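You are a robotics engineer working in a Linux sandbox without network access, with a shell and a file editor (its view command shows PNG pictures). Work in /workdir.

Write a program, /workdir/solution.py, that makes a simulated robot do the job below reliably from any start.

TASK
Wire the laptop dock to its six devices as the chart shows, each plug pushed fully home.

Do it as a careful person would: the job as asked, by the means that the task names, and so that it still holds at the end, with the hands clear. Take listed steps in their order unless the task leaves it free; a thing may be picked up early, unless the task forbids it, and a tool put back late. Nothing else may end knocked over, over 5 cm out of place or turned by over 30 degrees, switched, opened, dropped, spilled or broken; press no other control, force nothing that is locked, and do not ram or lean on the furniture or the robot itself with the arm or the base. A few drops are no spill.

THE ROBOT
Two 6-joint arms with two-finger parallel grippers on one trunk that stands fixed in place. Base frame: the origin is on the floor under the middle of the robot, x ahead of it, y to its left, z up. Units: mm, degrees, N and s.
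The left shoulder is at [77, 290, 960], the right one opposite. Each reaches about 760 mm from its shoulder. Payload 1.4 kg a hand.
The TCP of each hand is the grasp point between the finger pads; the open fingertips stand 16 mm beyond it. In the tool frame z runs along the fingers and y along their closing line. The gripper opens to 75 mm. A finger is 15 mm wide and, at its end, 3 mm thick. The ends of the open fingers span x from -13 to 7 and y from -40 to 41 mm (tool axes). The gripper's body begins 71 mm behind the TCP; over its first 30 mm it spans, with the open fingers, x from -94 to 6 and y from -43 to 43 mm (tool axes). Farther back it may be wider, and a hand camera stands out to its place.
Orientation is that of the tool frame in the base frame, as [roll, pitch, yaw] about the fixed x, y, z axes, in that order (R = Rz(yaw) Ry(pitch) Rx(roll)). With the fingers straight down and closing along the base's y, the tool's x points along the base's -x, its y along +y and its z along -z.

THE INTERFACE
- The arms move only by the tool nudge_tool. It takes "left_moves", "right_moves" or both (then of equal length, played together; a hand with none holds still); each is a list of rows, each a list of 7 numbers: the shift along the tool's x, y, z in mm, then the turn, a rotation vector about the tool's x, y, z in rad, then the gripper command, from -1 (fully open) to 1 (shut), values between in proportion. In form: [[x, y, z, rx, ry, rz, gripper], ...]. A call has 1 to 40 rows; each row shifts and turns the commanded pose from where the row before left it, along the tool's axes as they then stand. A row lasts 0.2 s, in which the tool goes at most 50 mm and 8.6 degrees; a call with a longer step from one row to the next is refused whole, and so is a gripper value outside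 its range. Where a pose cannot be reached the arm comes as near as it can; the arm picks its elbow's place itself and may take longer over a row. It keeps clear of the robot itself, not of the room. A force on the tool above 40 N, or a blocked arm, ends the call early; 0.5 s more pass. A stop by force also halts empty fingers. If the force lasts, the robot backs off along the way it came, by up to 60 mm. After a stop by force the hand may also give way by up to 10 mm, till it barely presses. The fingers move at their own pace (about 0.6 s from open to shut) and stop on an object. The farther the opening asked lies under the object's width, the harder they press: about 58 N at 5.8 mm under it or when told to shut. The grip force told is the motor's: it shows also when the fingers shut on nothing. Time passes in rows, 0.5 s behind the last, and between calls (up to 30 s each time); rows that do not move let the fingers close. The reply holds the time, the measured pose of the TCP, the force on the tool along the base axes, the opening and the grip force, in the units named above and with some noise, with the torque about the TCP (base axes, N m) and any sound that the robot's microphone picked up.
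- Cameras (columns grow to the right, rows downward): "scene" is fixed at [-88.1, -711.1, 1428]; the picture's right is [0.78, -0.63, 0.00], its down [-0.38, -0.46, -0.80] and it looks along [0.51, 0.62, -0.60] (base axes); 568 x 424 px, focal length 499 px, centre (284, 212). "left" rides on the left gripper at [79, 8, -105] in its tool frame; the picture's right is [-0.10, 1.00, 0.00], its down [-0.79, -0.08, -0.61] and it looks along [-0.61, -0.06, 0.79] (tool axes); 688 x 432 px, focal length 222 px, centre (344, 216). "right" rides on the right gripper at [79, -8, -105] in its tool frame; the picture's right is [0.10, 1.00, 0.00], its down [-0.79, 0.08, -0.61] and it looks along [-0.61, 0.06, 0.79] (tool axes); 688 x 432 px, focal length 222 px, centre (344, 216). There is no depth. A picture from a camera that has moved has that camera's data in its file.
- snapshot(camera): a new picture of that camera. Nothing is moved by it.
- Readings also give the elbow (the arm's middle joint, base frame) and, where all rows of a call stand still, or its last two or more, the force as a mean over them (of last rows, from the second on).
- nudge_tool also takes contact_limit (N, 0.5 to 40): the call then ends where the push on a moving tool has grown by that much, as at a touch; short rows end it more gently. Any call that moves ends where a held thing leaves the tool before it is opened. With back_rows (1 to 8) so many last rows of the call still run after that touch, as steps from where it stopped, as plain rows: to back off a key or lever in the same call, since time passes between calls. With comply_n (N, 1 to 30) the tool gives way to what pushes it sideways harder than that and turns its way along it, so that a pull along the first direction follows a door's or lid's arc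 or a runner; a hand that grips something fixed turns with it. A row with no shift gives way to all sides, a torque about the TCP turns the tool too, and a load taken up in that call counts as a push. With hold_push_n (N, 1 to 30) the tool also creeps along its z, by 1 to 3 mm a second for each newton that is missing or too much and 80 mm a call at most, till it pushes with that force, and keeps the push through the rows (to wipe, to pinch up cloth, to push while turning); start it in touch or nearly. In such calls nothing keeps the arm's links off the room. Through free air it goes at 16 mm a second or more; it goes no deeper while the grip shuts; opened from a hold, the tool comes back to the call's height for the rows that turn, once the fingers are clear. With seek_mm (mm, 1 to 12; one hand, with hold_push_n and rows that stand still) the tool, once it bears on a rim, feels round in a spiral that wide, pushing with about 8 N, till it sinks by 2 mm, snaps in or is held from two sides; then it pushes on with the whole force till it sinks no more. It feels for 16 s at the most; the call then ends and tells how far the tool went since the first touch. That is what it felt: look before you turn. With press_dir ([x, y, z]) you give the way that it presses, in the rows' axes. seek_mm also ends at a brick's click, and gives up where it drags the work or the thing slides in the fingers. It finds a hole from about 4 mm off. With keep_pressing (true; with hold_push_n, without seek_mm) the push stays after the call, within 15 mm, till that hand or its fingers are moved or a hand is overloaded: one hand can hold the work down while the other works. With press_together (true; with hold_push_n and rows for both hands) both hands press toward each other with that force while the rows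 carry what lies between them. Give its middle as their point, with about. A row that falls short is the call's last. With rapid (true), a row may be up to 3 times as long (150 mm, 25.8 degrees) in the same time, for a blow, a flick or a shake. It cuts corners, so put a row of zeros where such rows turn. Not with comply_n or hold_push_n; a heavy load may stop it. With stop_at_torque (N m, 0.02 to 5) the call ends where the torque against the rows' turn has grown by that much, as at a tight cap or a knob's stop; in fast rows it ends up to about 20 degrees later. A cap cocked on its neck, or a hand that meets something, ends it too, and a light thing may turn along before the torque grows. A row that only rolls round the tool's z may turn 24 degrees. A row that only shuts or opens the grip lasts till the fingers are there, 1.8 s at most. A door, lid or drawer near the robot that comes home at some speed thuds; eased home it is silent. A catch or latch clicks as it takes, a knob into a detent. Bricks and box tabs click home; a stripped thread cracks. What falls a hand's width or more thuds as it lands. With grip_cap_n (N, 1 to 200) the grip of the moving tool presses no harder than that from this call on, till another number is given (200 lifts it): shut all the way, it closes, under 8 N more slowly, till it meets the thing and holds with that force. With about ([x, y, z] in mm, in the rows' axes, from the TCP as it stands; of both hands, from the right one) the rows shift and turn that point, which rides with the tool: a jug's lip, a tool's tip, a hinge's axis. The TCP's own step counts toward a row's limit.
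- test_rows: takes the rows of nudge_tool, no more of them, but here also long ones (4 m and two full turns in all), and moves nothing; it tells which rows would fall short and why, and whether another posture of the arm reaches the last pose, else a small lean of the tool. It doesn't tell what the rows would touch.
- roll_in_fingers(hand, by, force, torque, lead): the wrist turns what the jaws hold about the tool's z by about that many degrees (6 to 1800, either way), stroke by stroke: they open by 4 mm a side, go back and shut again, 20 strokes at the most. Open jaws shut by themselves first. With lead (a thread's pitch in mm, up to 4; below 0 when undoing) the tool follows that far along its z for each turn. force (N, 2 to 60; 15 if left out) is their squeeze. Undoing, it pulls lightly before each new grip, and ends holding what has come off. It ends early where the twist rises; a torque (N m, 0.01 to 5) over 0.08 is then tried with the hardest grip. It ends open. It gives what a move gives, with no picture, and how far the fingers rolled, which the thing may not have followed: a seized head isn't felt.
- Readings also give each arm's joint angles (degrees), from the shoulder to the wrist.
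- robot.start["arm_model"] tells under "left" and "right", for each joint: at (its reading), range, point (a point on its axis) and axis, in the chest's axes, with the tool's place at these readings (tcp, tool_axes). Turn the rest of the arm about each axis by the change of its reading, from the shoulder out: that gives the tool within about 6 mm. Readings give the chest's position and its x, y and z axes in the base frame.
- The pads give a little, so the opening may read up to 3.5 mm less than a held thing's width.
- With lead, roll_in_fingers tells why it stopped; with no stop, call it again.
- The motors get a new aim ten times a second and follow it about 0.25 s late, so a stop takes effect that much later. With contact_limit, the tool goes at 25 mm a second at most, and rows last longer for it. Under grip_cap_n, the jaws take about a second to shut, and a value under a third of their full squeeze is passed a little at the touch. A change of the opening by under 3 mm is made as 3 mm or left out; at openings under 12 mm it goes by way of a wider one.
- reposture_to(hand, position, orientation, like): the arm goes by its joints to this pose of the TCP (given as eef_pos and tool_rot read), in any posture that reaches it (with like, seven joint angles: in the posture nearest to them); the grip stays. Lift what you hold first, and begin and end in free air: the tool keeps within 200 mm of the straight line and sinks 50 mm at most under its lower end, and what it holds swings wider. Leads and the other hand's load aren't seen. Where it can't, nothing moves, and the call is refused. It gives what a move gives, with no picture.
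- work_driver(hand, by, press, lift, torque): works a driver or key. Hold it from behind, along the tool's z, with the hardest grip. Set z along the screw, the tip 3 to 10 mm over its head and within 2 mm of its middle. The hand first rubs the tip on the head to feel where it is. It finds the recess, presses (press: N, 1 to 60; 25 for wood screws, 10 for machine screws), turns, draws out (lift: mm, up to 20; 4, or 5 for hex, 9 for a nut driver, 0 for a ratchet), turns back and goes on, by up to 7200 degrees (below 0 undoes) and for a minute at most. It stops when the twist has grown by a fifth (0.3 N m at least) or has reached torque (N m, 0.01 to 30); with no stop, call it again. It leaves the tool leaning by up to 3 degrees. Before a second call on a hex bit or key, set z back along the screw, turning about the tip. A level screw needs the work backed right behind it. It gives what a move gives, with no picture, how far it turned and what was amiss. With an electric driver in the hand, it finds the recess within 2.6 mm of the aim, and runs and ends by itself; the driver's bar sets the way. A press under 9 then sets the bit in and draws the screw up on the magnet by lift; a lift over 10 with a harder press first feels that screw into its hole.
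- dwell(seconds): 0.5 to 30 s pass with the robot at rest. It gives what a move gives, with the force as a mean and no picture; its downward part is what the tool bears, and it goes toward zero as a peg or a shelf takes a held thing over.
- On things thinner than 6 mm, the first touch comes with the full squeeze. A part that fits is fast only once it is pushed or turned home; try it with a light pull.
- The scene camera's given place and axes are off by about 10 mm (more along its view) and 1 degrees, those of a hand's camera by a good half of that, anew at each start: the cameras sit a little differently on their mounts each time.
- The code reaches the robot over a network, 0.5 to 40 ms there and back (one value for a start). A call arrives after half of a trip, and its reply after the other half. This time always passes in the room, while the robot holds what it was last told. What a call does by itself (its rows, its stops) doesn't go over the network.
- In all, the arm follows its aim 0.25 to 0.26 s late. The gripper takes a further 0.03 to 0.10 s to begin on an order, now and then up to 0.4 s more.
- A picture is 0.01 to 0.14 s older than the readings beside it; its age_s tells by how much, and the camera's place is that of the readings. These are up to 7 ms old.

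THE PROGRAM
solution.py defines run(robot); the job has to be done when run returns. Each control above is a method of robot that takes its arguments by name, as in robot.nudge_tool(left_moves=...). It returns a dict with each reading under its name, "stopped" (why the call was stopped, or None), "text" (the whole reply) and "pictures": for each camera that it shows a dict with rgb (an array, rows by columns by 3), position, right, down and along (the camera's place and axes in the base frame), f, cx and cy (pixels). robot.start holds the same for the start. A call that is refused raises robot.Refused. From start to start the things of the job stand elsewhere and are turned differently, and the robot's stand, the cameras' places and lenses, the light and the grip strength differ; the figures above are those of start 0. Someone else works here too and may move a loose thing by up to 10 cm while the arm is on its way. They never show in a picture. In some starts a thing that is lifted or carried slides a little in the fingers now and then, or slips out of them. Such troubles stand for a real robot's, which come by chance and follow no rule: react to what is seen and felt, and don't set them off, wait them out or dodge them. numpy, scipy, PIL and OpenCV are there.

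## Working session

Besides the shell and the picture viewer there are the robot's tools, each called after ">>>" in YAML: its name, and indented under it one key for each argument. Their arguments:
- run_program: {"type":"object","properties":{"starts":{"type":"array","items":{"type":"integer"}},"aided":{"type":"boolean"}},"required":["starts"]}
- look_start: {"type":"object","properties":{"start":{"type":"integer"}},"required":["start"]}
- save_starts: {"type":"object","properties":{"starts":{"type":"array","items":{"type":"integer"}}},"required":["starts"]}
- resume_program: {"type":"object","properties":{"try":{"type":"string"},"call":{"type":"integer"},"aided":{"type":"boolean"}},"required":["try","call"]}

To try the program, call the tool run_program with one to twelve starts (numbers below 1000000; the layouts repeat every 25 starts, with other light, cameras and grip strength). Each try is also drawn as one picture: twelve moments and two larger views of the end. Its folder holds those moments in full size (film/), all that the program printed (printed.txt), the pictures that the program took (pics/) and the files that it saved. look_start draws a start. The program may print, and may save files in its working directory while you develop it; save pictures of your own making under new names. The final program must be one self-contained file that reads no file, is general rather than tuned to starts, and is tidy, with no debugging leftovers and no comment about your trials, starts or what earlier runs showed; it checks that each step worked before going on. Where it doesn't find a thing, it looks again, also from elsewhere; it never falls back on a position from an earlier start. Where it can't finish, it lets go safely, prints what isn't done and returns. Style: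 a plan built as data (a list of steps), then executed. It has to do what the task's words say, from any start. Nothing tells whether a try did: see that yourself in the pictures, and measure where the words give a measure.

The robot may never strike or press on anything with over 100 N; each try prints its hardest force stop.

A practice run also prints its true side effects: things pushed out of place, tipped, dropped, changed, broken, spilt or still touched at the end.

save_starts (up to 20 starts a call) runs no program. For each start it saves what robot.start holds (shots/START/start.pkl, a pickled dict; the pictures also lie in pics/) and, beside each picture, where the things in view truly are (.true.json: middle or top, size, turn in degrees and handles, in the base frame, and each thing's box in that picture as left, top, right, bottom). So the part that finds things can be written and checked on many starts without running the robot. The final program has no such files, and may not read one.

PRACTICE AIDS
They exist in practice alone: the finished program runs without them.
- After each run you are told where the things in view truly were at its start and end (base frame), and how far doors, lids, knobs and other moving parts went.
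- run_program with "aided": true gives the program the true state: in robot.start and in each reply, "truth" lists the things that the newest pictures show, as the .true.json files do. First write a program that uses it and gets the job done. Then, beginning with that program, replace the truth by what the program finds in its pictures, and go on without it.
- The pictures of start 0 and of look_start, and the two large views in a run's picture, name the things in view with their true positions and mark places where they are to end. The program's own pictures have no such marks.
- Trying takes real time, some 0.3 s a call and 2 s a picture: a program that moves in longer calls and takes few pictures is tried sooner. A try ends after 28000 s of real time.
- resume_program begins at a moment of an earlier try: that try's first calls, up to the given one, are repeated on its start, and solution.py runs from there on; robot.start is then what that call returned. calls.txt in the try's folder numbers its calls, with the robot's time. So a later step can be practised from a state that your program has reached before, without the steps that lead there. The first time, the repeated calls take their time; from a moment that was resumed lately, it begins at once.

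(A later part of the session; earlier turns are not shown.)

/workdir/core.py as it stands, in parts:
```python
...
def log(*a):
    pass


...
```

>>> run_program:
  starts: [0,2,4,5,6,7,8,9,11,12,13,14]

```text
start 0: the program ran to its end; ended at 718 s after 469 calls; force stops 0; side effects: none; picture: runs/021_start0/film.png
truly, at the start (base frame, mm): black lead middle [385.0, 78.0, 743.0]; black plug middle [402.0, 264.0, 745.0], turned -5.0 degrees; black plug middle [367.0, -107.0, 745.0], turned 175.0 degrees; yellow lead middle [457.0, -241.0, 744.0]; yellow plug middle [511.0, -61.0, 746.0], turned -17.0 degrees; yellow plug middle [403.0, -422.0, 746.0], turned 164.0 degrees; blue lead middle [471.0, 129.0, 743.0]; blue plug middle [477.0, 316.0, 744.0], turned -2.0 degrees; blue plug middle [464.0, -58.0, 744.0], turned 178.0 degrees; white lead middle [498.0, -359.0, 743.0]; white plug middle [528.0, -175.0, 744.0], turned -9.0 degrees; white plug middle [469.0, -544.0, 744.0], turned 171.0 degrees; red lead middle [464.0, 212.0, 747.0]; red plug middle [499.0, 394.0, 745.0], turned -9.0 degrees; red plug middle [440.0, 27.0, 745.0], turned 171.0 degrees; green lead middle [436.0, -305.0, 743.0]
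truly, at the end (base frame, mm): black lead middle [469.0, 148.0, 764.0]; black plug middle [546.0, 275.0, 771.0], turned -91.0 degrees; black plug middle [546.0, 32.0, 771.0], turned -90.0 degrees; yellow lead middle [458.0, 96.0, 755.0]; yellow plug middle [549.0, 192.0, 771.0], turned -90.0 degrees; yellow plug middle [549.0, -13.0, 771.0], turned -91.0 degrees; blue lead middle [454.0, 38.0, 754.0]; blue plug middle [547.0, 105.0, 771.0], turned -90.0 degrees; blue plug middle [547.0, -58.0, 771.0], turned -90.0 degrees; white lead middle [462.0, -190.0, 755.0]; white plug middle [546.0, -102.0, 771.0], turned -92.0 degrees; white plug middle [546.0, -265.0, 771.0], turned -89.0 degrees; red lead middle [462.0, -233.0, 759.0]; red plug middle [546.0, -148.0, 771.0], turned -89.0 degrees; red plug middle [545.0, -350.0, 771.0], turned -92.0 degrees; green lead middle [467.0, -310.0, 759.0]

start 2: the program ran to its end; ended at 1032 s after 587 calls; force stops 3, the hardest at 40 N; side effects: none; picture: runs/021_start2/film.png
truly, at the start (base frame, mm): black lead middle [358.0, 194.0, 743.0]; black plug middle [366.0, 381.0, 745.0], turned -3.0 degrees; black plug middle [350.0, 9.0, 745.0], turned 177.0 degrees; yellow lead middle [433.0, -270.0, 743.0]; yellow plug middle [442.0, -81.0, 746.0], turned -3.0 degrees; yellow plug middle [424.0, -459.0, 746.0], turned 177.0 degrees; blue lead middle [507.0, 218.0, 743.0]; blue plug middle [504.0, 405.0, 744.0], turned 1.0 degrees; blue plug middle [509.0, 31.0, 744.0], turned -179.0 degrees; white lead middle [483.0, -233.0, 743.0]; white plug middle [502.0, -47.0, 744.0], turned -6.0 degrees; white plug middle [465.0, -419.0, 744.0], turned 174.0 degrees; red lead middle [423.0, 173.0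, 743.0]; red plug middle [413.0, 358.0, 745.0], turned 3.0 degrees; red plug middle [433.0, -13.0, 745.0], turned -177.0 degrees; green lead middle [370.0, -236.0, 743.0]
truly, at the end (base frame, mm): black lead middle [466.0, 209.0, 762.0]; black plug middle [546.0, 325.0, 771.0], turned -90.0 degrees; black plug middle [546.0, 83.0, 771.0], turned -91.0 degrees; yellow lead middle [489.0, 111.0, 761.0]; yellow plug middle [549.0, 242.0, 771.0], turned -88.0 degrees; yellow plug middle [549.0, 38.0, 771.0], turned -92.0 degrees; blue lead middle [455.0, 91.0, 755.0]; blue plug middle [546.0, 155.0, 770.0], turned -91.0 degrees; blue plug middle [547.0, -7.0, 771.0], turned -90.0 degrees; white lead middle [454.0, -130.0, 756.0]; white plug middle [546.0, -52.0, 771.0], turned -92.0 degrees; white plug middle [547.0, -215.0, 771.0], turned -90.0 degrees; red lead middle [458.0, -188.0, 755.0]; red plug middle [546.0, -98.0, 771.0], turned -89.0 degrees; red plug middle [546.0, -300.0, 771.0], turned -91.0 degrees; green lead middle [467.0, -259.0, 761.0]

start 4: the program ran to its end; ended at 775 s after 485 calls; force stops 2, the hardest at 41 N; side effects: none; picture: runs/021_start4/film.png
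truly, at the start (base frame, mm): black lead middle [446.0, 203.0, 743.0]; black plug middle [440.0, 390.0, 745.0], turned 2.0 degrees; black plug middle [452.0, 17.0, 745.0], turned -178.0 degrees; yellow lead middle [439.0, -338.0, 743.0]; yellow plug middle [415.0, -150.0, 746.0], turned 7.0 degrees; yellow plug middle [463.0, -526.0, 746.0], turned -173.0 degrees; blue lead middle [516.0, 120.0, 743.0]; blue plug middle [535.0, 306.0, 744.0], turned -6.0 degrees; blue plug middle [497.0, -66.0, 744.0], turned 174.0 degrees; white lead middle [486.0, -332.0, 743.0]; white plug middle [470.0, -146.0, 744.0], turned 5.0 degrees; white plug middle [503.0, -518.0, 744.0], turned -175.0 degrees; red lead middle [381.0, 142.0, 743.0]; red plug middle [396.0, 327.0, 745.0], turned -5.0 degrees; red plug middle [366.0, -44.0, 745.0], turned 175.0 degrees; green lead middle [398.0, -293.0, 743.0]
truly, at the end (base frame, mm): black lead middle [467.0, 158.0, 756.0]; black plug middle [546.0, 275.0, 771.0], turned -90.0 degrees; black plug middle [546.0, 32.0, 771.0], turned -90.0 degrees; yellow lead middle [458.0, 79.0, 756.0]; yellow plug middle [549.0, 191.0, 771.0], turned -89.0 degrees; yellow plug middle [548.0, -13.0, 771.0], turned -90.0 degrees; blue lead middle [481.0, 59.0, 755.0]; blue plug middle [547.0, 105.0, 771.0], turned -91.0 degrees; blue plug middle [547.0, -58.0, 770.0], turned -91.0 degrees; white lead middle [456.0, -191.0, 756.0]; white plug middle [547.0, -103.0, 771.0], turned -90.0 degrees; white plug middle [546.0, -266.0, 770.0], turned -89.0 degrees; red lead middle [461.0, -238.0, 754.0]; red plug middle [546.0, -148.0, 770.0], turned -89.0 degrees; red plug middle [546.0, -350.0, 771.0], turned -90.0 degrees; green lead middle [467.0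, -318.0, 756.0]

start 5: the program ran to its end; ended at 1308 s after 877 calls; force stops 2, the hardest at 40 N; side effects: none; picture: runs/021_start5/film.png
truly, at the start (base frame, mm): black lead middle [323.0, 179.0, 743.0]; black plug middle [355.0, 363.0, 745.0], turned -10.0 degrees; black plug middle [290.0, -4.0, 745.0], turned 170.0 degrees; yellow lead middle [372.0, -353.0, 743.0]; yellow plug middle [397.0, -165.0, 746.0], turned -8.0 degrees; yellow plug middle [347.0, -541.0, 746.0], turned 172.0 degrees; blue lead middle [380.0, 94.0, 743.0]; blue plug middle [380.0, 281.0, 744.0], turned 0.0 degrees; blue plug middle [378.0, -92.0, 745.0], turned 179.0 degrees; white lead middle [423.0, -286.0, 743.0]; white plug middle [418.0, -100.0, 744.0], turned 2.0 degrees; white plug middle [428.0, -473.0, 744.0], turned -178.0 degrees; red lead middle [386.0, 16.0, 744.0]; red plug middle [433.0, 196.0, 745.0], turned -14.0 degrees; red plug middle [337.0, -163.0, 745.0], turned 165.0 degrees; green lead middle [272.0, -384.0, 743.0]
truly, at the end (base frame, mm): black lead middle [407.0, -123.0, 764.0]; black plug middle [280.0, -203.0, 748.0], turned 106.0 degrees; black plug middle [446.0, -18.0, 771.0], turned -90.0 degrees; yellow lead middle [400.0, 34.0, 751.0]; yellow plug middle [449.0, 142.0, 771.0], turned -90.0 degrees; yellow plug middle [449.0, -63.0, 771.0], turned -90.0 degrees; blue lead middle [351.0, -16.0, 754.0]; blue plug middle [447.0, 55.0, 771.0], turned -90.0 degrees; blue plug middle [446.0, -108.0, 770.0], turned -91.0 degrees; white lead middle [375.0, -254.0, 755.0]; white plug middle [446.0, -153.0, 770.0], turned -90.0 degrees; white plug middle [446.0, -316.0, 771.0], turned -88.0 degrees; red lead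 middle [277.0, -241.0, 754.0]; red plug middle [357.0, -195.0, 754.0], turned -33.0 degrees; red plug middle [363.0, -280.0, 753.0], turned -118.0 degrees; green lead middle [378.0, -346.0, 761.0]
Not done: the black lead isn't home in the power supply (no good hold on the black plug was found).
Not done: the red lead isn't home in the dock (the red plug isn't where it was).
Not done: the red lead isn't home in the screen (its plug wasn't reached).

start 6: the program ran to its end; ended at 791 s after 509 calls; force stops 0; side effects: none; picture: runs/021_start6/film.png
truly, at the start (base frame, mm): black lead middle [418.0, 172.0, 748.0]; black plug middle [438.0, 356.0, 746.0], turned -5.0 degrees; black plug middle [406.0, -15.0, 745.0], turned 176.0 degrees; yellow lead middle [481.0, -270.0, 743.0]; yellow plug middle [490.0, -81.0, 746.0], turned -3.0 degrees; yellow plug middle [472.0, -460.0, 746.0], turned 177.0 degrees; blue lead middle [448.0, 114.0, 743.0]; blue plug middle [439.0, 302.0, 744.0], turned 3.0 degrees; blue plug middle [454.0, -72.0, 744.0], turned -178.0 degrees; white lead middle [447.0, -377.0, 743.0]; white plug middle [439.0, -190.0, 744.0], turned 3.0 degrees; white plug middle [459.0, -563.0, 744.0], turned -176.0 degrees; red lead middle [396.0, 57.0, 743.0]; red plug middle [462.0, 230.0, 746.0], turned -22.0 degrees; red plug middle [333.0, -117.0, 745.0], turned 160.0 degrees; green lead middle [347.0, -331.0, 743.0]
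truly, at the end (base frame, mm): black lead middle [418.0, 109.0, 763.0]; black plug middle [496.0, 225.0, 771.0], turned -90.0 degrees; black plug middle [496.0, -18.0, 771.0], turned -91.0 degrees; yellow lead middle [408.0, 43.0, 755.0]; yellow plug middle [499.0, 142.0, 771.0], turned -92.0 degrees; yellow plug middle [499.0, -63.0, 771.0], turned -91.0 degrees; blue lead middle [404.0, -9.0, 755.0]; blue plug middle [497.0, 55.0, 771.0], turned -90.0 degrees; blue plug middle [497.0, -108.0, 771.0], turned -89.0 degrees; white lead middle [416.0, -244.0, 752.0]; white plug middle [493.0, -149.0, 769.0], turned -107.0 degrees; white plug middle [496.0, -316.0, 770.0], turned -89.0 degrees; red lead middle [411.0, -289.0, 755.0]; red plug middle [496.0, -198.0, 771.0], turned -89.0 degrees; red plug middle [496.0, -400.0, 771.0], turned -91.0 degrees; green lead middle [418.0, -360.0, 759.0]

start 7: the program ran to its end; ended at 1394 s after 782 calls; force stops 7, the hardest at 54 N; side effects: rig green lead is still touched; picture: runs/021_start7/film.png
truly, at the start (base frame, mm): black lead middle [340.0, 217.0, 743.0]; black plug middle [318.0, 403.0, 745.0], turned 7.0 degrees; black plug middle [361.0, 33.0, 745.0], turned -173.0 degrees; yellow lead middle [434.0, -343.0, 743.0]; yellow plug middle [429.0, -153.0, 746.0], turned 10.0 degrees; yellow plug middle [403.0, -529.0, 746.0], turned 168.0 degrees; blue lead middle [445.0, 87.0, 743.0]; blue plug middle [417.0, 271.0, 744.0], turned 9.0 degrees; blue plug middle [462.0, -98.0, 744.0], turned -179.0 degrees; white lead middle [494.0, -188.0, 743.0]; white plug middle [500.0, -1.0, 744.0], turned 1.0 degrees; white plug middle [486.0, -375.0, 744.0], turned 179.0 degrees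; red lead middle [384.0, 137.0, 743.0]; red plug middle [393.0, 323.0, 745.0], turned -3.0 degrees; red plug middle [375.0, -49.0, 745.0], turned 177.0 degrees; green lead middle [330.0, -311.0, 743.0]
truly, at the end (base frame, mm): black lead middle [422.0, 160.0, 762.0]; black plug middle [496.0, 275.0, 771.0], turned -89.0 degrees; black plug middle [496.0, 33.0, 771.0], turned -91.0 degrees; yellow lead middle [414.0, 92.0, 752.0]; yellow plug middle [499.0, 192.0, 771.0], turned -89.0 degrees; yellow plug middle [499.0, -13.0, 771.0], turned -88.0 degrees; blue lead middle [445.0, -21.0, 754.0]; blue plug middle [496.0, 105.0, 771.0], turned -88.0 degrees; blue plug middle [496.0, -59.0, 770.0], turned -86.0 degrees; white lead middle [400.0, -199.0, 773.0]; white plug middle [496.0, -102.0, 771.0], turned -91.0 degrees; white plug middle [447.0, -347.0, 750.0], turned -127.0 degrees; red lead middle [429.0, -245.0, 795.0]; red plug middle [496.0, -148.0, 771.0], turned -90.0 degrees; red plug middle [496.0, -350.0, 770.0], turned -90.0 degrees; green lead middle [445.0, -312.0, 816.0]
Not done: the white lead isn't home in the card reader (stopped in row 7 (right hand): the force on the tool passed its limit at 42 N (the readings are from after the stop); the commanded pose is now the measured one).

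start 8: the program ran to its end; ended at 682 s after 447 calls; force stops 0; side effects: none; picture: runs/021_start8/film.png
truly, at the start (base frame, mm): black lead middle [346.0, 249.0, 744.0]; black plug middle [318.0, 434.0, 745.0], turned 6.0 degrees; black plug middle [358.0, 64.0, 745.0], turned -174.0 degrees; yellow lead middle [337.0, -331.0, 743.0]; yellow plug middle [324.0, -142.0, 746.0], turned 4.0 degrees; yellow plug middle [351.0, -520.0, 746.0], turned -176.0 degrees; blue lead middle [380.0, 145.0, 743.0]; blue plug middle [380.0, 332.0, 744.0], turned 0.0 degrees; blue plug middle [380.0, -42.0, 744.0], turned 180.0 degrees; white lead middle [405.0, -242.0, 743.0]; white plug middle [414.0, -56.0, 744.0], turned -3.0 degrees; white plug middle [398.0, -428.0, 744.0], turned 177.0 degrees; red lead middle [308.0, 126.0, 743.0]; red plug middle [315.0, 312.0, 745.0], turned -2.0 degrees; red plug middle [302.0, -60.0, 745.0], turned 178.0 degrees; green lead middle [374.0, -419.0, 743.0]
truly, at the end (base frame, mm): black lead middle [364.0, 152.0, 757.0]; black plug middle [446.0, 275.0, 771.0], turned -90.0 degrees; black plug middle [446.0, 32.0, 771.0], turned -90.0 degrees; yellow lead middle [360.0, 84.0, 761.0]; yellow plug middle [449.0, 192.0, 771.0], turned -90.0 degrees; yellow plug middle [449.0, -13.0, 771.0], turned -91.0 degrees; blue lead middle [370.0, 53.0, 758.0]; blue plug middle [447.0, 105.0, 771.0], turned -90.0 degrees; blue plug middle [447.0, -58.0, 771.0], turned -90.0 degrees; white lead middle [352.0, -177.0, 757.0]; white plug middle [447.0, -103.0, 771.0], turned -90.0 degrees; white plug middle [446.0, -265.0, 772.0], turned -90.0 degrees; red lead middle [360.0, -235.0, 755.0]; red plug middle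 [446.0, -148.0, 771.0], turned -89.0 degrees; red plug middle [446.0, -350.0, 771.0], turned -91.0 degrees; green lead middle [369.0, -315.0, 755.0]

start 9: the program ran to its end; ended at 1480 s after 973 calls; force stops 0; side effects: none; picture: runs/021_start9/film.png
truly, at the start (base frame, mm): black lead middle [248.0, 71.0, 748.0]; black plug middle [255.0, 257.0, 745.0], turned 2.0 degrees; black plug middle [268.0, -115.0, 745.0], turned -178.0 degrees; yellow lead middle [349.0, -304.0, 743.0]; yellow plug middle [345.0, -115.0, 746.0], turned 1.0 degrees; yellow plug middle [353.0, -494.0, 746.0], turned -179.0 degrees; blue lead middle [408.0, 201.0, 743.0]; blue plug middle [475.0, 374.0, 744.0], turned -19.0 degrees; blue plug middle [356.0, 20.0, 744.0], turned 161.0 degrees; white lead middle [375.0, -246.0, 745.0]; white plug middle [416.0, -72.0, 744.0], turned -20.0 degrees; white plug middle [288.0, -384.0, 744.0], turned 118.0 degrees; red lead middle [291.0, 146.0, 743.0]; red plug middle [320.0, 330.0, 745.0], turned -9.0 degrees; red plug middle [261.0, -38.0, 745.0], turned 171.0 degrees; green lead middle [394.0, -325.0, 745.0]
truly, at the end (base frame, mm): black lead middle [364.0, 155.0, 757.0]; black plug middle [445.0, 275.0, 772.0], turned -91.0 degrees; black plug middle [445.0, 33.0, 771.0], turned -93.0 degrees; yellow lead middle [357.0, 84.0, 757.0]; yellow plug middle [449.0, 191.0, 771.0], turned -89.0 degrees; yellow plug middle [449.0, -12.0, 771.0], turned -91.0 degrees; blue lead middle [357.0, 47.0, 759.0]; blue plug middle [447.0, 105.0, 771.0], turned -90.0 degrees; blue plug middle [447.0, -58.0, 771.0], turned -90.0 degrees; white lead middle [372.0, -207.0, 757.0]; white plug middle [447.0,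 -265.0, 771.0], turned -90.0 degrees; white plug middle [447.0, -102.0, 771.0], turned -90.0 degrees; red lead middle [357.0, -244.0, 757.0]; red plug middle [445.0, -147.0, 771.0], turned -90.0 degrees; red plug middle [445.0, -351.0, 771.0], turned -89.0 degrees; green lead middle [368.0, -309.0, 759.0]

start 11: the program ran to its end; ended at 1130 s after 739 calls; force stops 1, the hardest at 48 N; side effects: none; picture: runs/021_start11/film.png
truly, at the start (base frame, mm): black lead middle [273.0, 229.0, 743.0]; black plug middle [295.0, 414.0, 745.0], turned -7.0 degrees; black plug middle [250.0, 44.0, 745.0], turned 173.0 degrees; yellow lead middle [366.0, -207.0, 744.0]; yellow plug middle [393.0, -22.0, 746.0], turned -7.0 degrees; yellow plug middle [334.0, -391.0, 746.0], turned 167.0 degrees; blue lead middle [418.0, 289.0, 743.0]; blue plug middle [442.0, 475.0, 744.0], turned -7.0 degrees; blue plug middle [395.0, 104.0, 744.0], turned 173.0 degrees; white lead middle [391.0, -150.0, 743.0]; white plug middle [426.0, 34.0, 744.0], turned -10.0 degrees; white plug middle [376.0, -337.0, 744.0], turned -178.0 degrees; red lead middle [336.0, 299.0, 743.0]; red plug middle [317.0, 484.0, 745.0], turned 6.0 degrees; red plug middle [356.0, 114.0, 745.0], turned -174.0 degrees; green lead middle [339.0, -228.0, 743.0]
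truly, at the end (base frame, mm): black lead middle [366.0, 256.0, 758.0]; black plug middle [446.0, 375.0, 771.0], turned -90.0 degrees; black plug middle [446.0, 132.0, 771.0], turned -90.0 degrees; yellow lead middle [380.0, 158.0, 764.0]; yellow plug middle [449.0, 291.0, 771.0], turned -88.0 degrees; yellow plug middle [449.0, 88.0, 771.0], turned -91.0 degrees; blue lead middle [371.0, 152.0, 755.0]; blue plug middle [447.0, 205.0, 771.0], turned -91.0 degrees; blue plug middle [447.0, 42.0, 771.0], turned -90.0 degrees; white lead middle [357.0, -118.0, 748.0]; white plug middle [446.0, -4.0, 770.0], turned -82.0 degrees; white plug middle [379.0, -293.0, 744.0], turned -160.0 degrees; red lead middle [357.0, -140.0, 756.0]; red plug middle [446.0, -48.0, 771.0], turned -88.0 degrees; red plug middle [446.0, -250.0, 771.0], turned -90.0 degrees; green lead middle [368.0, -209.0, 760.0]
Not done: the white lead isn't home in the card reader (a white plug isn't in sight).

start 12: the program ran to its end; ended at 640 s after 403 calls; force stops 0; side effects: none; picture: runs/021_start12/film.png
truly, at the start (base frame, mm): black lead middle [333.0, 272.0, 743.0]; black plug middle [353.0, 457.0, 745.0], turned -6.0 degrees; black plug middle [314.0, 87.0, 745.0], turned 174.0 degrees; yellow lead middle [402.0, -192.0, 744.0]; yellow plug middle [431.0, -8.0, 746.0], turned -12.0 degrees; yellow plug middle [354.0, -369.0, 746.0], turned 157.0 degrees; blue lead middle [418.0, 243.0, 746.0]; blue plug middle [421.0, 429.0, 744.0], turned -1.0 degrees; blue plug middle [417.0, 55.0, 744.0], turned 179.0 degrees; white lead middle [377.0, -264.0, 743.0]; white plug middle [382.0, -81.0, 744.0], turned -11.0 degrees; white plug middle [392.0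, -449.0, 744.0], turned -179.0 degrees; red lead middle [402.0, 173.0, 743.0]; red plug middle [421.0, 358.0, 745.0], turned -6.0 degrees; red plug middle [382.0, -12.0, 745.0], turned 174.0 degrees; green lead middle [283.0, -120.0, 743.0]
truly, at the end (base frame, mm): black lead middle [363.0, 203.0, 760.0]; black plug middle [445.0, 325.0, 771.0], turned -90.0 degrees; black plug middle [446.0, 83.0, 771.0], turned -91.0 degrees; yellow lead middle [366.0, 146.0, 760.0]; yellow plug middle [449.0, 242.0, 771.0], turned -90.0 degrees; yellow plug middle [449.0, 37.0, 771.0], turned -89.0 degrees; blue lead middle [365.0, 102.0, 760.0]; blue plug middle [447.0, 155.0, 771.0], turned -91.0 degrees; blue plug middle [447.0, -8.0, 771.0], turned -90.0 degrees; white lead middle [353.0, -127.0, 756.0]; white plug middle [447.0, -52.0, 771.0], turned -91.0 degrees; white plug middle [446.0, -215.0, 771.0], turned -90.0 degrees; red lead middle [360.0, -194.0, 755.0]; red plug middle [445.0, -98.0, 771.0], turned -89.0 degrees; red plug middle [446.0, -300.0, 771.0], turned -89.0 degrees; green lead middle [367.0, -259.0, 764.0]

start 13: the program ran to its end; ended at 825 s after 522 calls; force stops 0; side effects: none; picture: runs/021_start13/film.png
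truly, at the start (base frame, mm): black lead middle [334.0, 185.0, 743.0]; black plug middle [351.0, 370.0, 745.0], turned -5.0 degrees; black plug middle [316.0, 0.0, 745.0], turned 175.0 degrees; yellow lead middle [468.0, -275.0, 743.0]; yellow plug middle [474.0, -86.0, 746.0], turned -2.0 degrees; yellow plug middle [457.0, -464.0, 746.0], turned 173.0 degrees; blue lead middle [437.0, 207.0, 743.0]; blue plug middle [420.0, 392.0, 744.0], turned 7.0 degrees; blue plug middle [467.0, 21.0, 744.0], turned -173.0 degrees; white lead middle [463.0, -194.0, 745.0]; white plug middle [432.0, -19.0, 744.0], turned 1.0 degrees; white plug middle [453.0, -360.0, 744.0], turned 154.0 degrees; red lead middle [474.0, 313.0, 743.0]; red plug middle [471.0, 499.0, 745.0], turned 1.0 degrees; red plug middle [477.0, 127.0, 745.0], turned -179.0 degrees; green lead middle [408.0, -298.0, 743.0]
truly, at the end (base frame, mm): black lead middle [419.0, 253.0, 757.0]; black plug middle [496.0, 375.0, 771.0], turned -90.0 degrees; black plug middle [496.0, 132.0, 771.0], turned -90.0 degrees; yellow lead middle [408.0, 180.0, 757.0]; yellow plug middle [499.0, 292.0, 771.0], turned -88.0 degrees; yellow plug middle [499.0, 87.0, 771.0], turned -89.0 degrees; blue lead middle [423.0, 159.0, 758.0]; blue plug middle [497.0, 205.0, 771.0], turned -90.0 degrees; blue plug middle [496.0, 43.0, 771.0], turned -91.0 degrees; white lead middle [402.0, -77.0, 756.0]; white plug middle [496.0, -2.0, 771.0], turned -90.0 degrees; white plug middle [497.0, -165.0, 771.0], turned -90.0 degrees; red lead middle [409.0, -138.0, 755.0]; red plug middle [496.0, -47.0, 771.0], turned -90.0 degrees; red plug middle [496.0, -250.0, 771.0], turned -90.0 degrees; green lead middle [418.0, -209.0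, 758.0]

start 14: the program ran to its end; ended at 767 s after 437 calls; force stops 0; side effects: none; picture: runs/021_start14/film.png
truly, at the start (base frame, mm): black lead middle [493.0, 341.0, 744.0]; black plug middle [441.0, 522.0, 745.0], turned 12.0 degrees; black plug middle [520.0, 158.0, 745.0], turned -168.0 degrees; yellow lead middle [440.0, -249.0, 743.0]; yellow plug middle [426.0, -60.0, 746.0], turned 5.0 degrees; yellow plug middle [456.0, -438.0, 746.0], turned -175.0 degrees; blue lead middle [495.0, 220.0, 743.0]; blue plug middle [506.0, 407.0, 744.0], turned -3.0 degrees; blue plug middle [484.0, 34.0, 744.0], turned 177.0 degrees; white lead middle [488.0, -219.0, 743.0]; white plug middle [477.0, -33.0, 744.0], turned 3.0 degrees; white plug middle [499.0, -406.0, 744.0], turned -177.0 degrees; red lead middle [420.0, 235.0, 743.0]; red plug middle [455.0, 418.0, 745.0], turned -11.0 degrees; red plug middle [385.0, 52.0, 745.0], turned 169.0 degrees; green lead middle [360.0, -164.0, 743.0]
truly, at the end (base frame, mm): black lead middle [465.0, 255.0, 757.0]; black plug middle [546.0, 375.0, 771.0], turned -90.0 degrees; black plug middle [546.0, 132.0, 771.0], turned -91.0 degrees; yellow lead middle [459.0, 180.0, 756.0]; yellow plug middle [549.0, 292.0, 771.0], turned -89.0 degrees; yellow plug middle [549.0, 87.0, 771.0], turned -90.0 degrees; blue lead middle [476.0, 157.0, 758.0]; blue plug middle [547.0, 205.0, 771.0], turned -90.0 degrees; blue plug middle [547.0, 43.0, 771.0], turned -91.0 degrees; white lead middle [454.0, -81.0, 756.0]; white plug middle [546.0, -2.0, 771.0], turned -93.0 degrees; white plug middle [547.0, -165.0, 771.0], turned -90.0 degrees; red lead middle [464.0, -137.0, 754.0]; red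 plug middle [545.0, -47.0, 770.0], turned -92.0 degrees; red plug middle [546.0, -250.0, 771.0], turned -91.0 degrees; green lead middle [468.0, -210.0, 760.0]
```

```bash
cd /workdir; cat > sq.sh <<'E'
#!/bin/bash
# sq.sh RUN START [from] [to] : very compact log
python3 sl.py runs/$1_start$2/log.txt | sed -E 's/ o\([^)]*\)/o/g; s/ H\([^)]*\) MISS/ M/g; s/ H\(([0-9.]+)[^)]*\)/ H\1/g; s/ \.[0-9][0-9]//g; s/ d\([^,]*,[^,]*,([^)]*)\)/ d\1/g; s/ P0\([^)]*\)/p/g; s/\/[0-9]+ / /g; s/ h[0-9]+//g' | cut -c1-${5:-330} | sed -n "${3:-1},${4:-99}p"
E
chmod +x sq.sh; for s in 6 11 5; do echo "#### $s"; ./sq.sh 021 $s 2 26; done
```

```text
#### 6
PLAN yellow>router red>screen yellow>dock red>dock black>dock green>dock blue>dock white>dock white>card reader blue>backup drive green>speaker black>power supply
[25 34s] yellow router: S1 @(-14,54,88) N <rake [2.9 2.  0.3] [-1.9 -0.7  1.3]> S1 @(-60,52,90) N ASIDE(-110,52,30) d-0.8 s-0.20 S1 @(-108,54,46) L d2. s-0.20 H0.90ooo P13(-6.2) !snap P22(-1.5) G(0.90 0.1)
[73 115s] red screen: S1 <after black>dock>
[76 120s] black dock: S1 <after red>dock>
[78 122s] red dock: S1 <after blue>dock>
[81 127s] blue dock: S1 <after yellow>dock>
[84 132s] yellow dock: S1 <after white>dock>
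[86 134s] white dock: S1 @(-65,-10,64) R d3.5 d0.1 s-1.10 H0.88oo P13(-4.7)p !snap P22(0.3) G(0.97 -0.4)
[114 175s] yellow dock: S1 @(-48,-55,-90) N ASIDE(-70,-7,-75) d-0.2 s-0.20 S1 @(-54,-45,-78) L d8. d3.5 d4.8 <stuck the fingers didn't close on the yellow plug alone>
[152 234s] yellow dock: S8 @(-55,-45,-82) L <drag (-64.1 18.0 0.0 | r0.0 p0.0 y-92.0) [-32.7  50.3  -0. ] [ 3.8  2.  -0.1] 1.30> S1 @(-81,5,-76) L d1.1 s-0.40 H0.83oooooo P13(-7.4) !snap P22(-3.3) G(0.89 -0.6)
[204 315s] blue dock: S1 @(-122,78,-124) L d0.8 s-0.60 H1.00oo P13(-2.2) !snap P22(1.9) G(0.79 0.1)
[227 358s] red dock: S1 @(-40,367,68) N ASIDE(-140,295,75) d8.5 d7.5 d9.9 <stuck the fingers didn't close on the red plug alone>
[246 388s] red dock: S4 @(-36,369,66) N <drag (-74.8 297.1 0.0 | r0.0 p0.0 y56.0) [-59.3   9.4  -0. ] [ 1.  -0.   0.2] 2.90> S1 @(-67,354,48) N ASIDE(-70,318,45) d0.9 s-0.40 S1 @(-66,320,40) R d-0.2 s-0.40 H0.93o P13(-4.3)p !snap P22(0.1) G(0.95 0.3)
[301 474s] black dock: S1 S8 @(-126,102,-94) L d3.5 d3.4 d3.1 s-0.60 H0.92o P13(-2.5) !snap P22(1.4) G(0.57 0.4)
[352 547s] red screen: S1 @(-177,-15,-102) N ASIDE(-100,9,-45) d0.5 s-0.60 S1 @(-100,10,-44) R d-0.2 s-0.70 H1.00oo P13(-6.)p !snap P22(-1.4) G(1.00 0.3)
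[390 608s] green dock: S1 @(-111,-48,48) R d2.5 s-1.40 H0.75o P13(-6.) !snap P22(-1.6) G(0.63 0.3)
[411 639s] white card reader: S1 @(-61,-313,-68) R d-0.3 s-1.10 H1.00o P13(-8.4)p Moooooo !snap P13(-0.9) G(0.95 -1.2)
[439 682s] blue backup drive: S1 <after black>power supply>
[442 686s] black power supply: S1 @(-82,440,90) L d1. s-0.60 H0.71o P13(-4.8)p !snap P22(0.3) G(0.79 0.4)
[463 717s] blue backup drive: S1 @(-114,353,82) L d0.8 s-0.60 H1.00oo P13(-8.7)p !snap P22(-4.2) G(0.91 -0.8)
[485 751s] green speaker: S1 @(-190,-393,-104) R d0.9 s-1.40 H1.00o P13(-2.7) !snap P22(2.5) G(0.59 0.3)
[509 791s] end
#### 11
PLAN yellow>router red>screen white>dock black>dock green>dock yellow>dock red>dock blue>dock blue>backup drive white>card reader green>speaker black>power supply
[25 35s] yellow router: S1 <after black>dock>
[27 39s] black dock: S1 S8 @(-208,14,-96) L d1.9 s-0.40 H0.54oooo P13(-2.1)p P22(-0.7) !snap P29(3.2) G(0.62 0.3)
[72 105s] yellow router: S1 @(-61,-38,84) N ASIDE(-60,34,45) d2.9 s-0.10 S1 @(-57,35,54) L d0.6 s-0.10 H0.91ooo P13(-10.5) P22(-8.) !snapB P29(-4.1) G(0.93 -0.7)
[114 173s] red screen: S1 <after yellow>dock>
[116 175s] yellow dock: S1 @(-141,-61,-118) L d3.7 d1.4 s-0.10 H0.95o P13(-2.5) !snap,  P22(1.9) G(0.83 -0.2)
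[143 221s] red screen: S1 @(-99,85,-88) N <drag (-101.4 206.8 0.0 | r0.0 p0.0 y-98.0) [-58.5  13.5  -0. ] [-1.9 -0.1  1. ] 2.10> S1 @(-106,97,-66) N ASIDE(-60,13,-30) d0.8 s-0.20 S1 @(-61,25,-36) R d3.1 s-0.80 !F 48 N >
[188 293s] red screen: S4 @(-50,3,-24) R <drag (-102.2 26.1 0.0 | r0.0 p0.0 y-34.0) [-54.8  24.4  -0. ] [ 0.2 -1.4  0.8] 2.00> S1 @(-108,20,-30) R d8.1 d1. s-0.80 H0.70oo P13(-4.3)p !snap P22(0.3) G(0.78 0.4)
[236 368s] white dock: S1 @(-26,27,76) R d0.7 s-1.00 H1.00oooooo P13(-8.2)p !snap P22(-3.3) G(0.95 0.3)
[266 418s] green dock: S1 <after red>dock>
[269 424s] red dock: S1 @(-144,52,94) R d1.4 s-0.30 H0.72oooooo P13(-4.6)p !snap P22(-0.9) G(0.86 0.1)
[299 473s] green dock: S1 @(-131,15,114) R d0.4 s-1.10 H0.83oo P13(-5.1) !snap P22(-0.2) G(0.67 -0.4)
[325 518s] blue dock: S1 @(-60,78,-90) N ASIDE(-100,66,-90) d9.4 d0.8 s-0.40 S1 @(-98,78,-90) L d0.5 s-0.60 H0.67oooooo <stuck something keeps the blue plug off its socket>
[381 657s] blue dock: S8 @(-95,100,-6) L d0.5 s-0.30 H1.00ooo P13(-4.6) !snap P22(-0.7) G(0.75 0.)
[420 707s] blue backup drive: S1 @(-52,346,74) L d0.2 s-0.40 H1.00o P13(-6.7)p P22(-4.7) !snapB P29(-1.8) G(0.96 -0.5)
[445 745s] white card reader: S1 <after green>speaker>
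[448 750s] green speaker: S1 @(-90,-371,-88) R d-0.2 s-1.10 H1.00ooooo P13(-4.7) P22(-1.8) !snapB P29(-0.) G(0.93 -0.1)
[479 801s] white card reader: S1 S4 @(-69,-338,-82) R d-0.1 s-1.00 !the held thing left the tool <stuck the held thing left the tool; the commanded pose is now the measured one>
[504 834s] white card reader: S8 @(-23,-23,16) R d-0.2 s-11.60 d0.1 s-11.50 d0.3 s-11.50 <stuck the fingers didn't close on the white plug alone>
[548 887s] white card reader: S4 <stuck a white plug isn't in sight>
[557 898s] black power supply: S1 @(-169,397,98) L d1.8 s-0.60 H1.00oooo P13(-2.6)p !snap P22(2.1) G(0.93 -0.1) S8
PLAN white>card reader
[599 954s] white card reader: S4 <stuck a white plug isn't in sight>
[608 967s] white card reader: S8 <stuck a white plug isn't in sight>
[625 986s] white card reader: S4 <stuck a white plug isn't in sight> S8
#### 5
PLAN yellow>router red>screen red>dock white>dock black>dock green>dock yellow>dock blue>dock white>card reader blue>backup drive green>speaker black>power supply
[25 34s] yellow router: S1 <after black>dock>
[28 40s] black dock: S1 @(-174,112,-94) L d1.2 !F 40 N >dock>
[85 136s] yellow dock: S1 <after red>dock>
[87 137s] red dock: S1 @(-19,335,76) N <stuck no good hold on the red plug was found>
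[90 142s] red dock: S8 @(-18,335,76) N <drag (-44.0 262.9 0.0 | r0.0 p0.0 y56.0) [-37.8 -46.6  -0. ] [-2.3  1.2 -0.7] 2.60> S1 @(-17,331,70) N !F 40 N >
[126 200s] red dock: S4 @(-12,334,66) N <drag (-51.2 262.1 0.0 | r0.0 p0.0 y56.0) [-57.7 -16.5  -0. ] [ 1.  -1.4 -0.2] 2.60> S1 @(-24,316,56) N <drag (-66.4 264.2 0.0 | r0.0 p0.0 y46.0) [-59.7  -6.3  -0. ] [-1.9  0.7 -0.2] 1.70> S1 @(-72,301,40) R d2.9 s-0.40 H0.79oooooo P13(-5.8)p !snap P22(-1.3) G(0.87 0.5)
[184 306s] yellow dock: S1 @(-142,-49,-108) L d6.3 d6. d7.2 <stuck the fingers didn't close on the yellow plug alone>
[206 339s] yellow dock: S8 @(-143,-55,-112) L <drag (-116.9 19.5 0.0 | r0.0 p0.0 y-112.0) [-28.2  53.   -0. ] [-1.1  0.8  1. ] 3.00> S1 @(-150,-43,-134) L !pop d0.1 s0.20 H0.91o P13(-7.9) P22(-6.8) !snap P29(-2.3) G(0.76 -0.2) G(0.14 -3.5) G(0.86 -0.3) G(0.53 0.1) G(0.74 -1.) S4
PLAN blue>backup drive white>dock green>dock red>dock blue>dock white>card reader red>screen green>speaker black>power supply
[275 445s] blue backup drive: S1 <after black>power supply>
[278 451s] black power supply: S1 @(-192,38,146) N ASIDE(-170,-34,-120) d10.9 d11. d11. <stuck the fingers didn't close on the black plug alone>
[298 482s] black power supply: S8 @(-5,282,0) N <stuck no good hold on the black plug was found>
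[315 500s] black power supply: S4 @(-185,36,134) N ASIDE(-170,-36,-120) d1.2 s-0.30 S1 S8 @(-74,130,112) N ASIDE(-70,94,30) <stuck the black plug isn't where it was>
[361 564s] blue backup drive: S1 @(-58,135,98) N <drag (-69.5 33.2 0.0 | r0.0 p0.0 y48.0) [-40.1 -44.6  -0. ] [1.6 1.1 1.7] 2.30> S1 S4 @(-37,83,50) N <rake [ 3.4 -2.3  7.1] [ 0.8 -1.8  1.7]> S1 @(-60,79,38) L d0.3 s-0.20 H1.00ooooo P13(-7.3) P22(-4.6) !snap P29(-3.4) G(0.90 -0.8)
[421 668s] white dock: S1 S8 @(-39,39,92) R d-0.6 s-0.70 H1.00oooo P13(-7.2)p !snap P22(-3.7) G(0.97 -0.8)
[466 733s] green dock: S1 @(-181,-61,94) R d1.4 s-1.20 H1.00ooo P13(-3.7) !snap P22(1.1) G(0.67 0.1)
[489 769s] red dock: S1 @(-137,-277,-44) R d0.1 s2.30 d0.2 s2.60 d0.2 <stuck the red plug isn't where it was>
[517 806s] red dock: S4 @(-93,-165,-2) R d-0. <stuck the red plug isn't where it was>
[536 834s] red dock: S8 @(-92,-178,-40) R <stuck the red plug isn't where it was>
[556 857s] blue dock: S1 @(-154,-123,-94) L d2.4 s-0.20 H1.00o P13(-9.5)p Moo P13(-6.8) P22(-5.6) !snap P29(-3.2) G(0.65 -1.)
[586 907s] white card reader: S1 @(-22,-331,-62) R d-0.5 s-0.70 H1.00oooo P13(-5.1)p !snap P22(-1.5) G(0.97 -0.3)
[614 953s] green speaker: S1 @(-179,-399,-90) R d1.1 s-0.90 H1.00oooo P13(0.6) !snap P22(3.8) G(0.80 -0.1) S4
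PLAN red>dock red>screen black>power supply
[648 1004s] red dock: S1 @(-94,-284,-44) R d-0.1 s0.30 H0.24 H0.47o P13(1.) P22(0.8) !B P29(-0.9) <stuck the red plug slides off the dock's socket>
```

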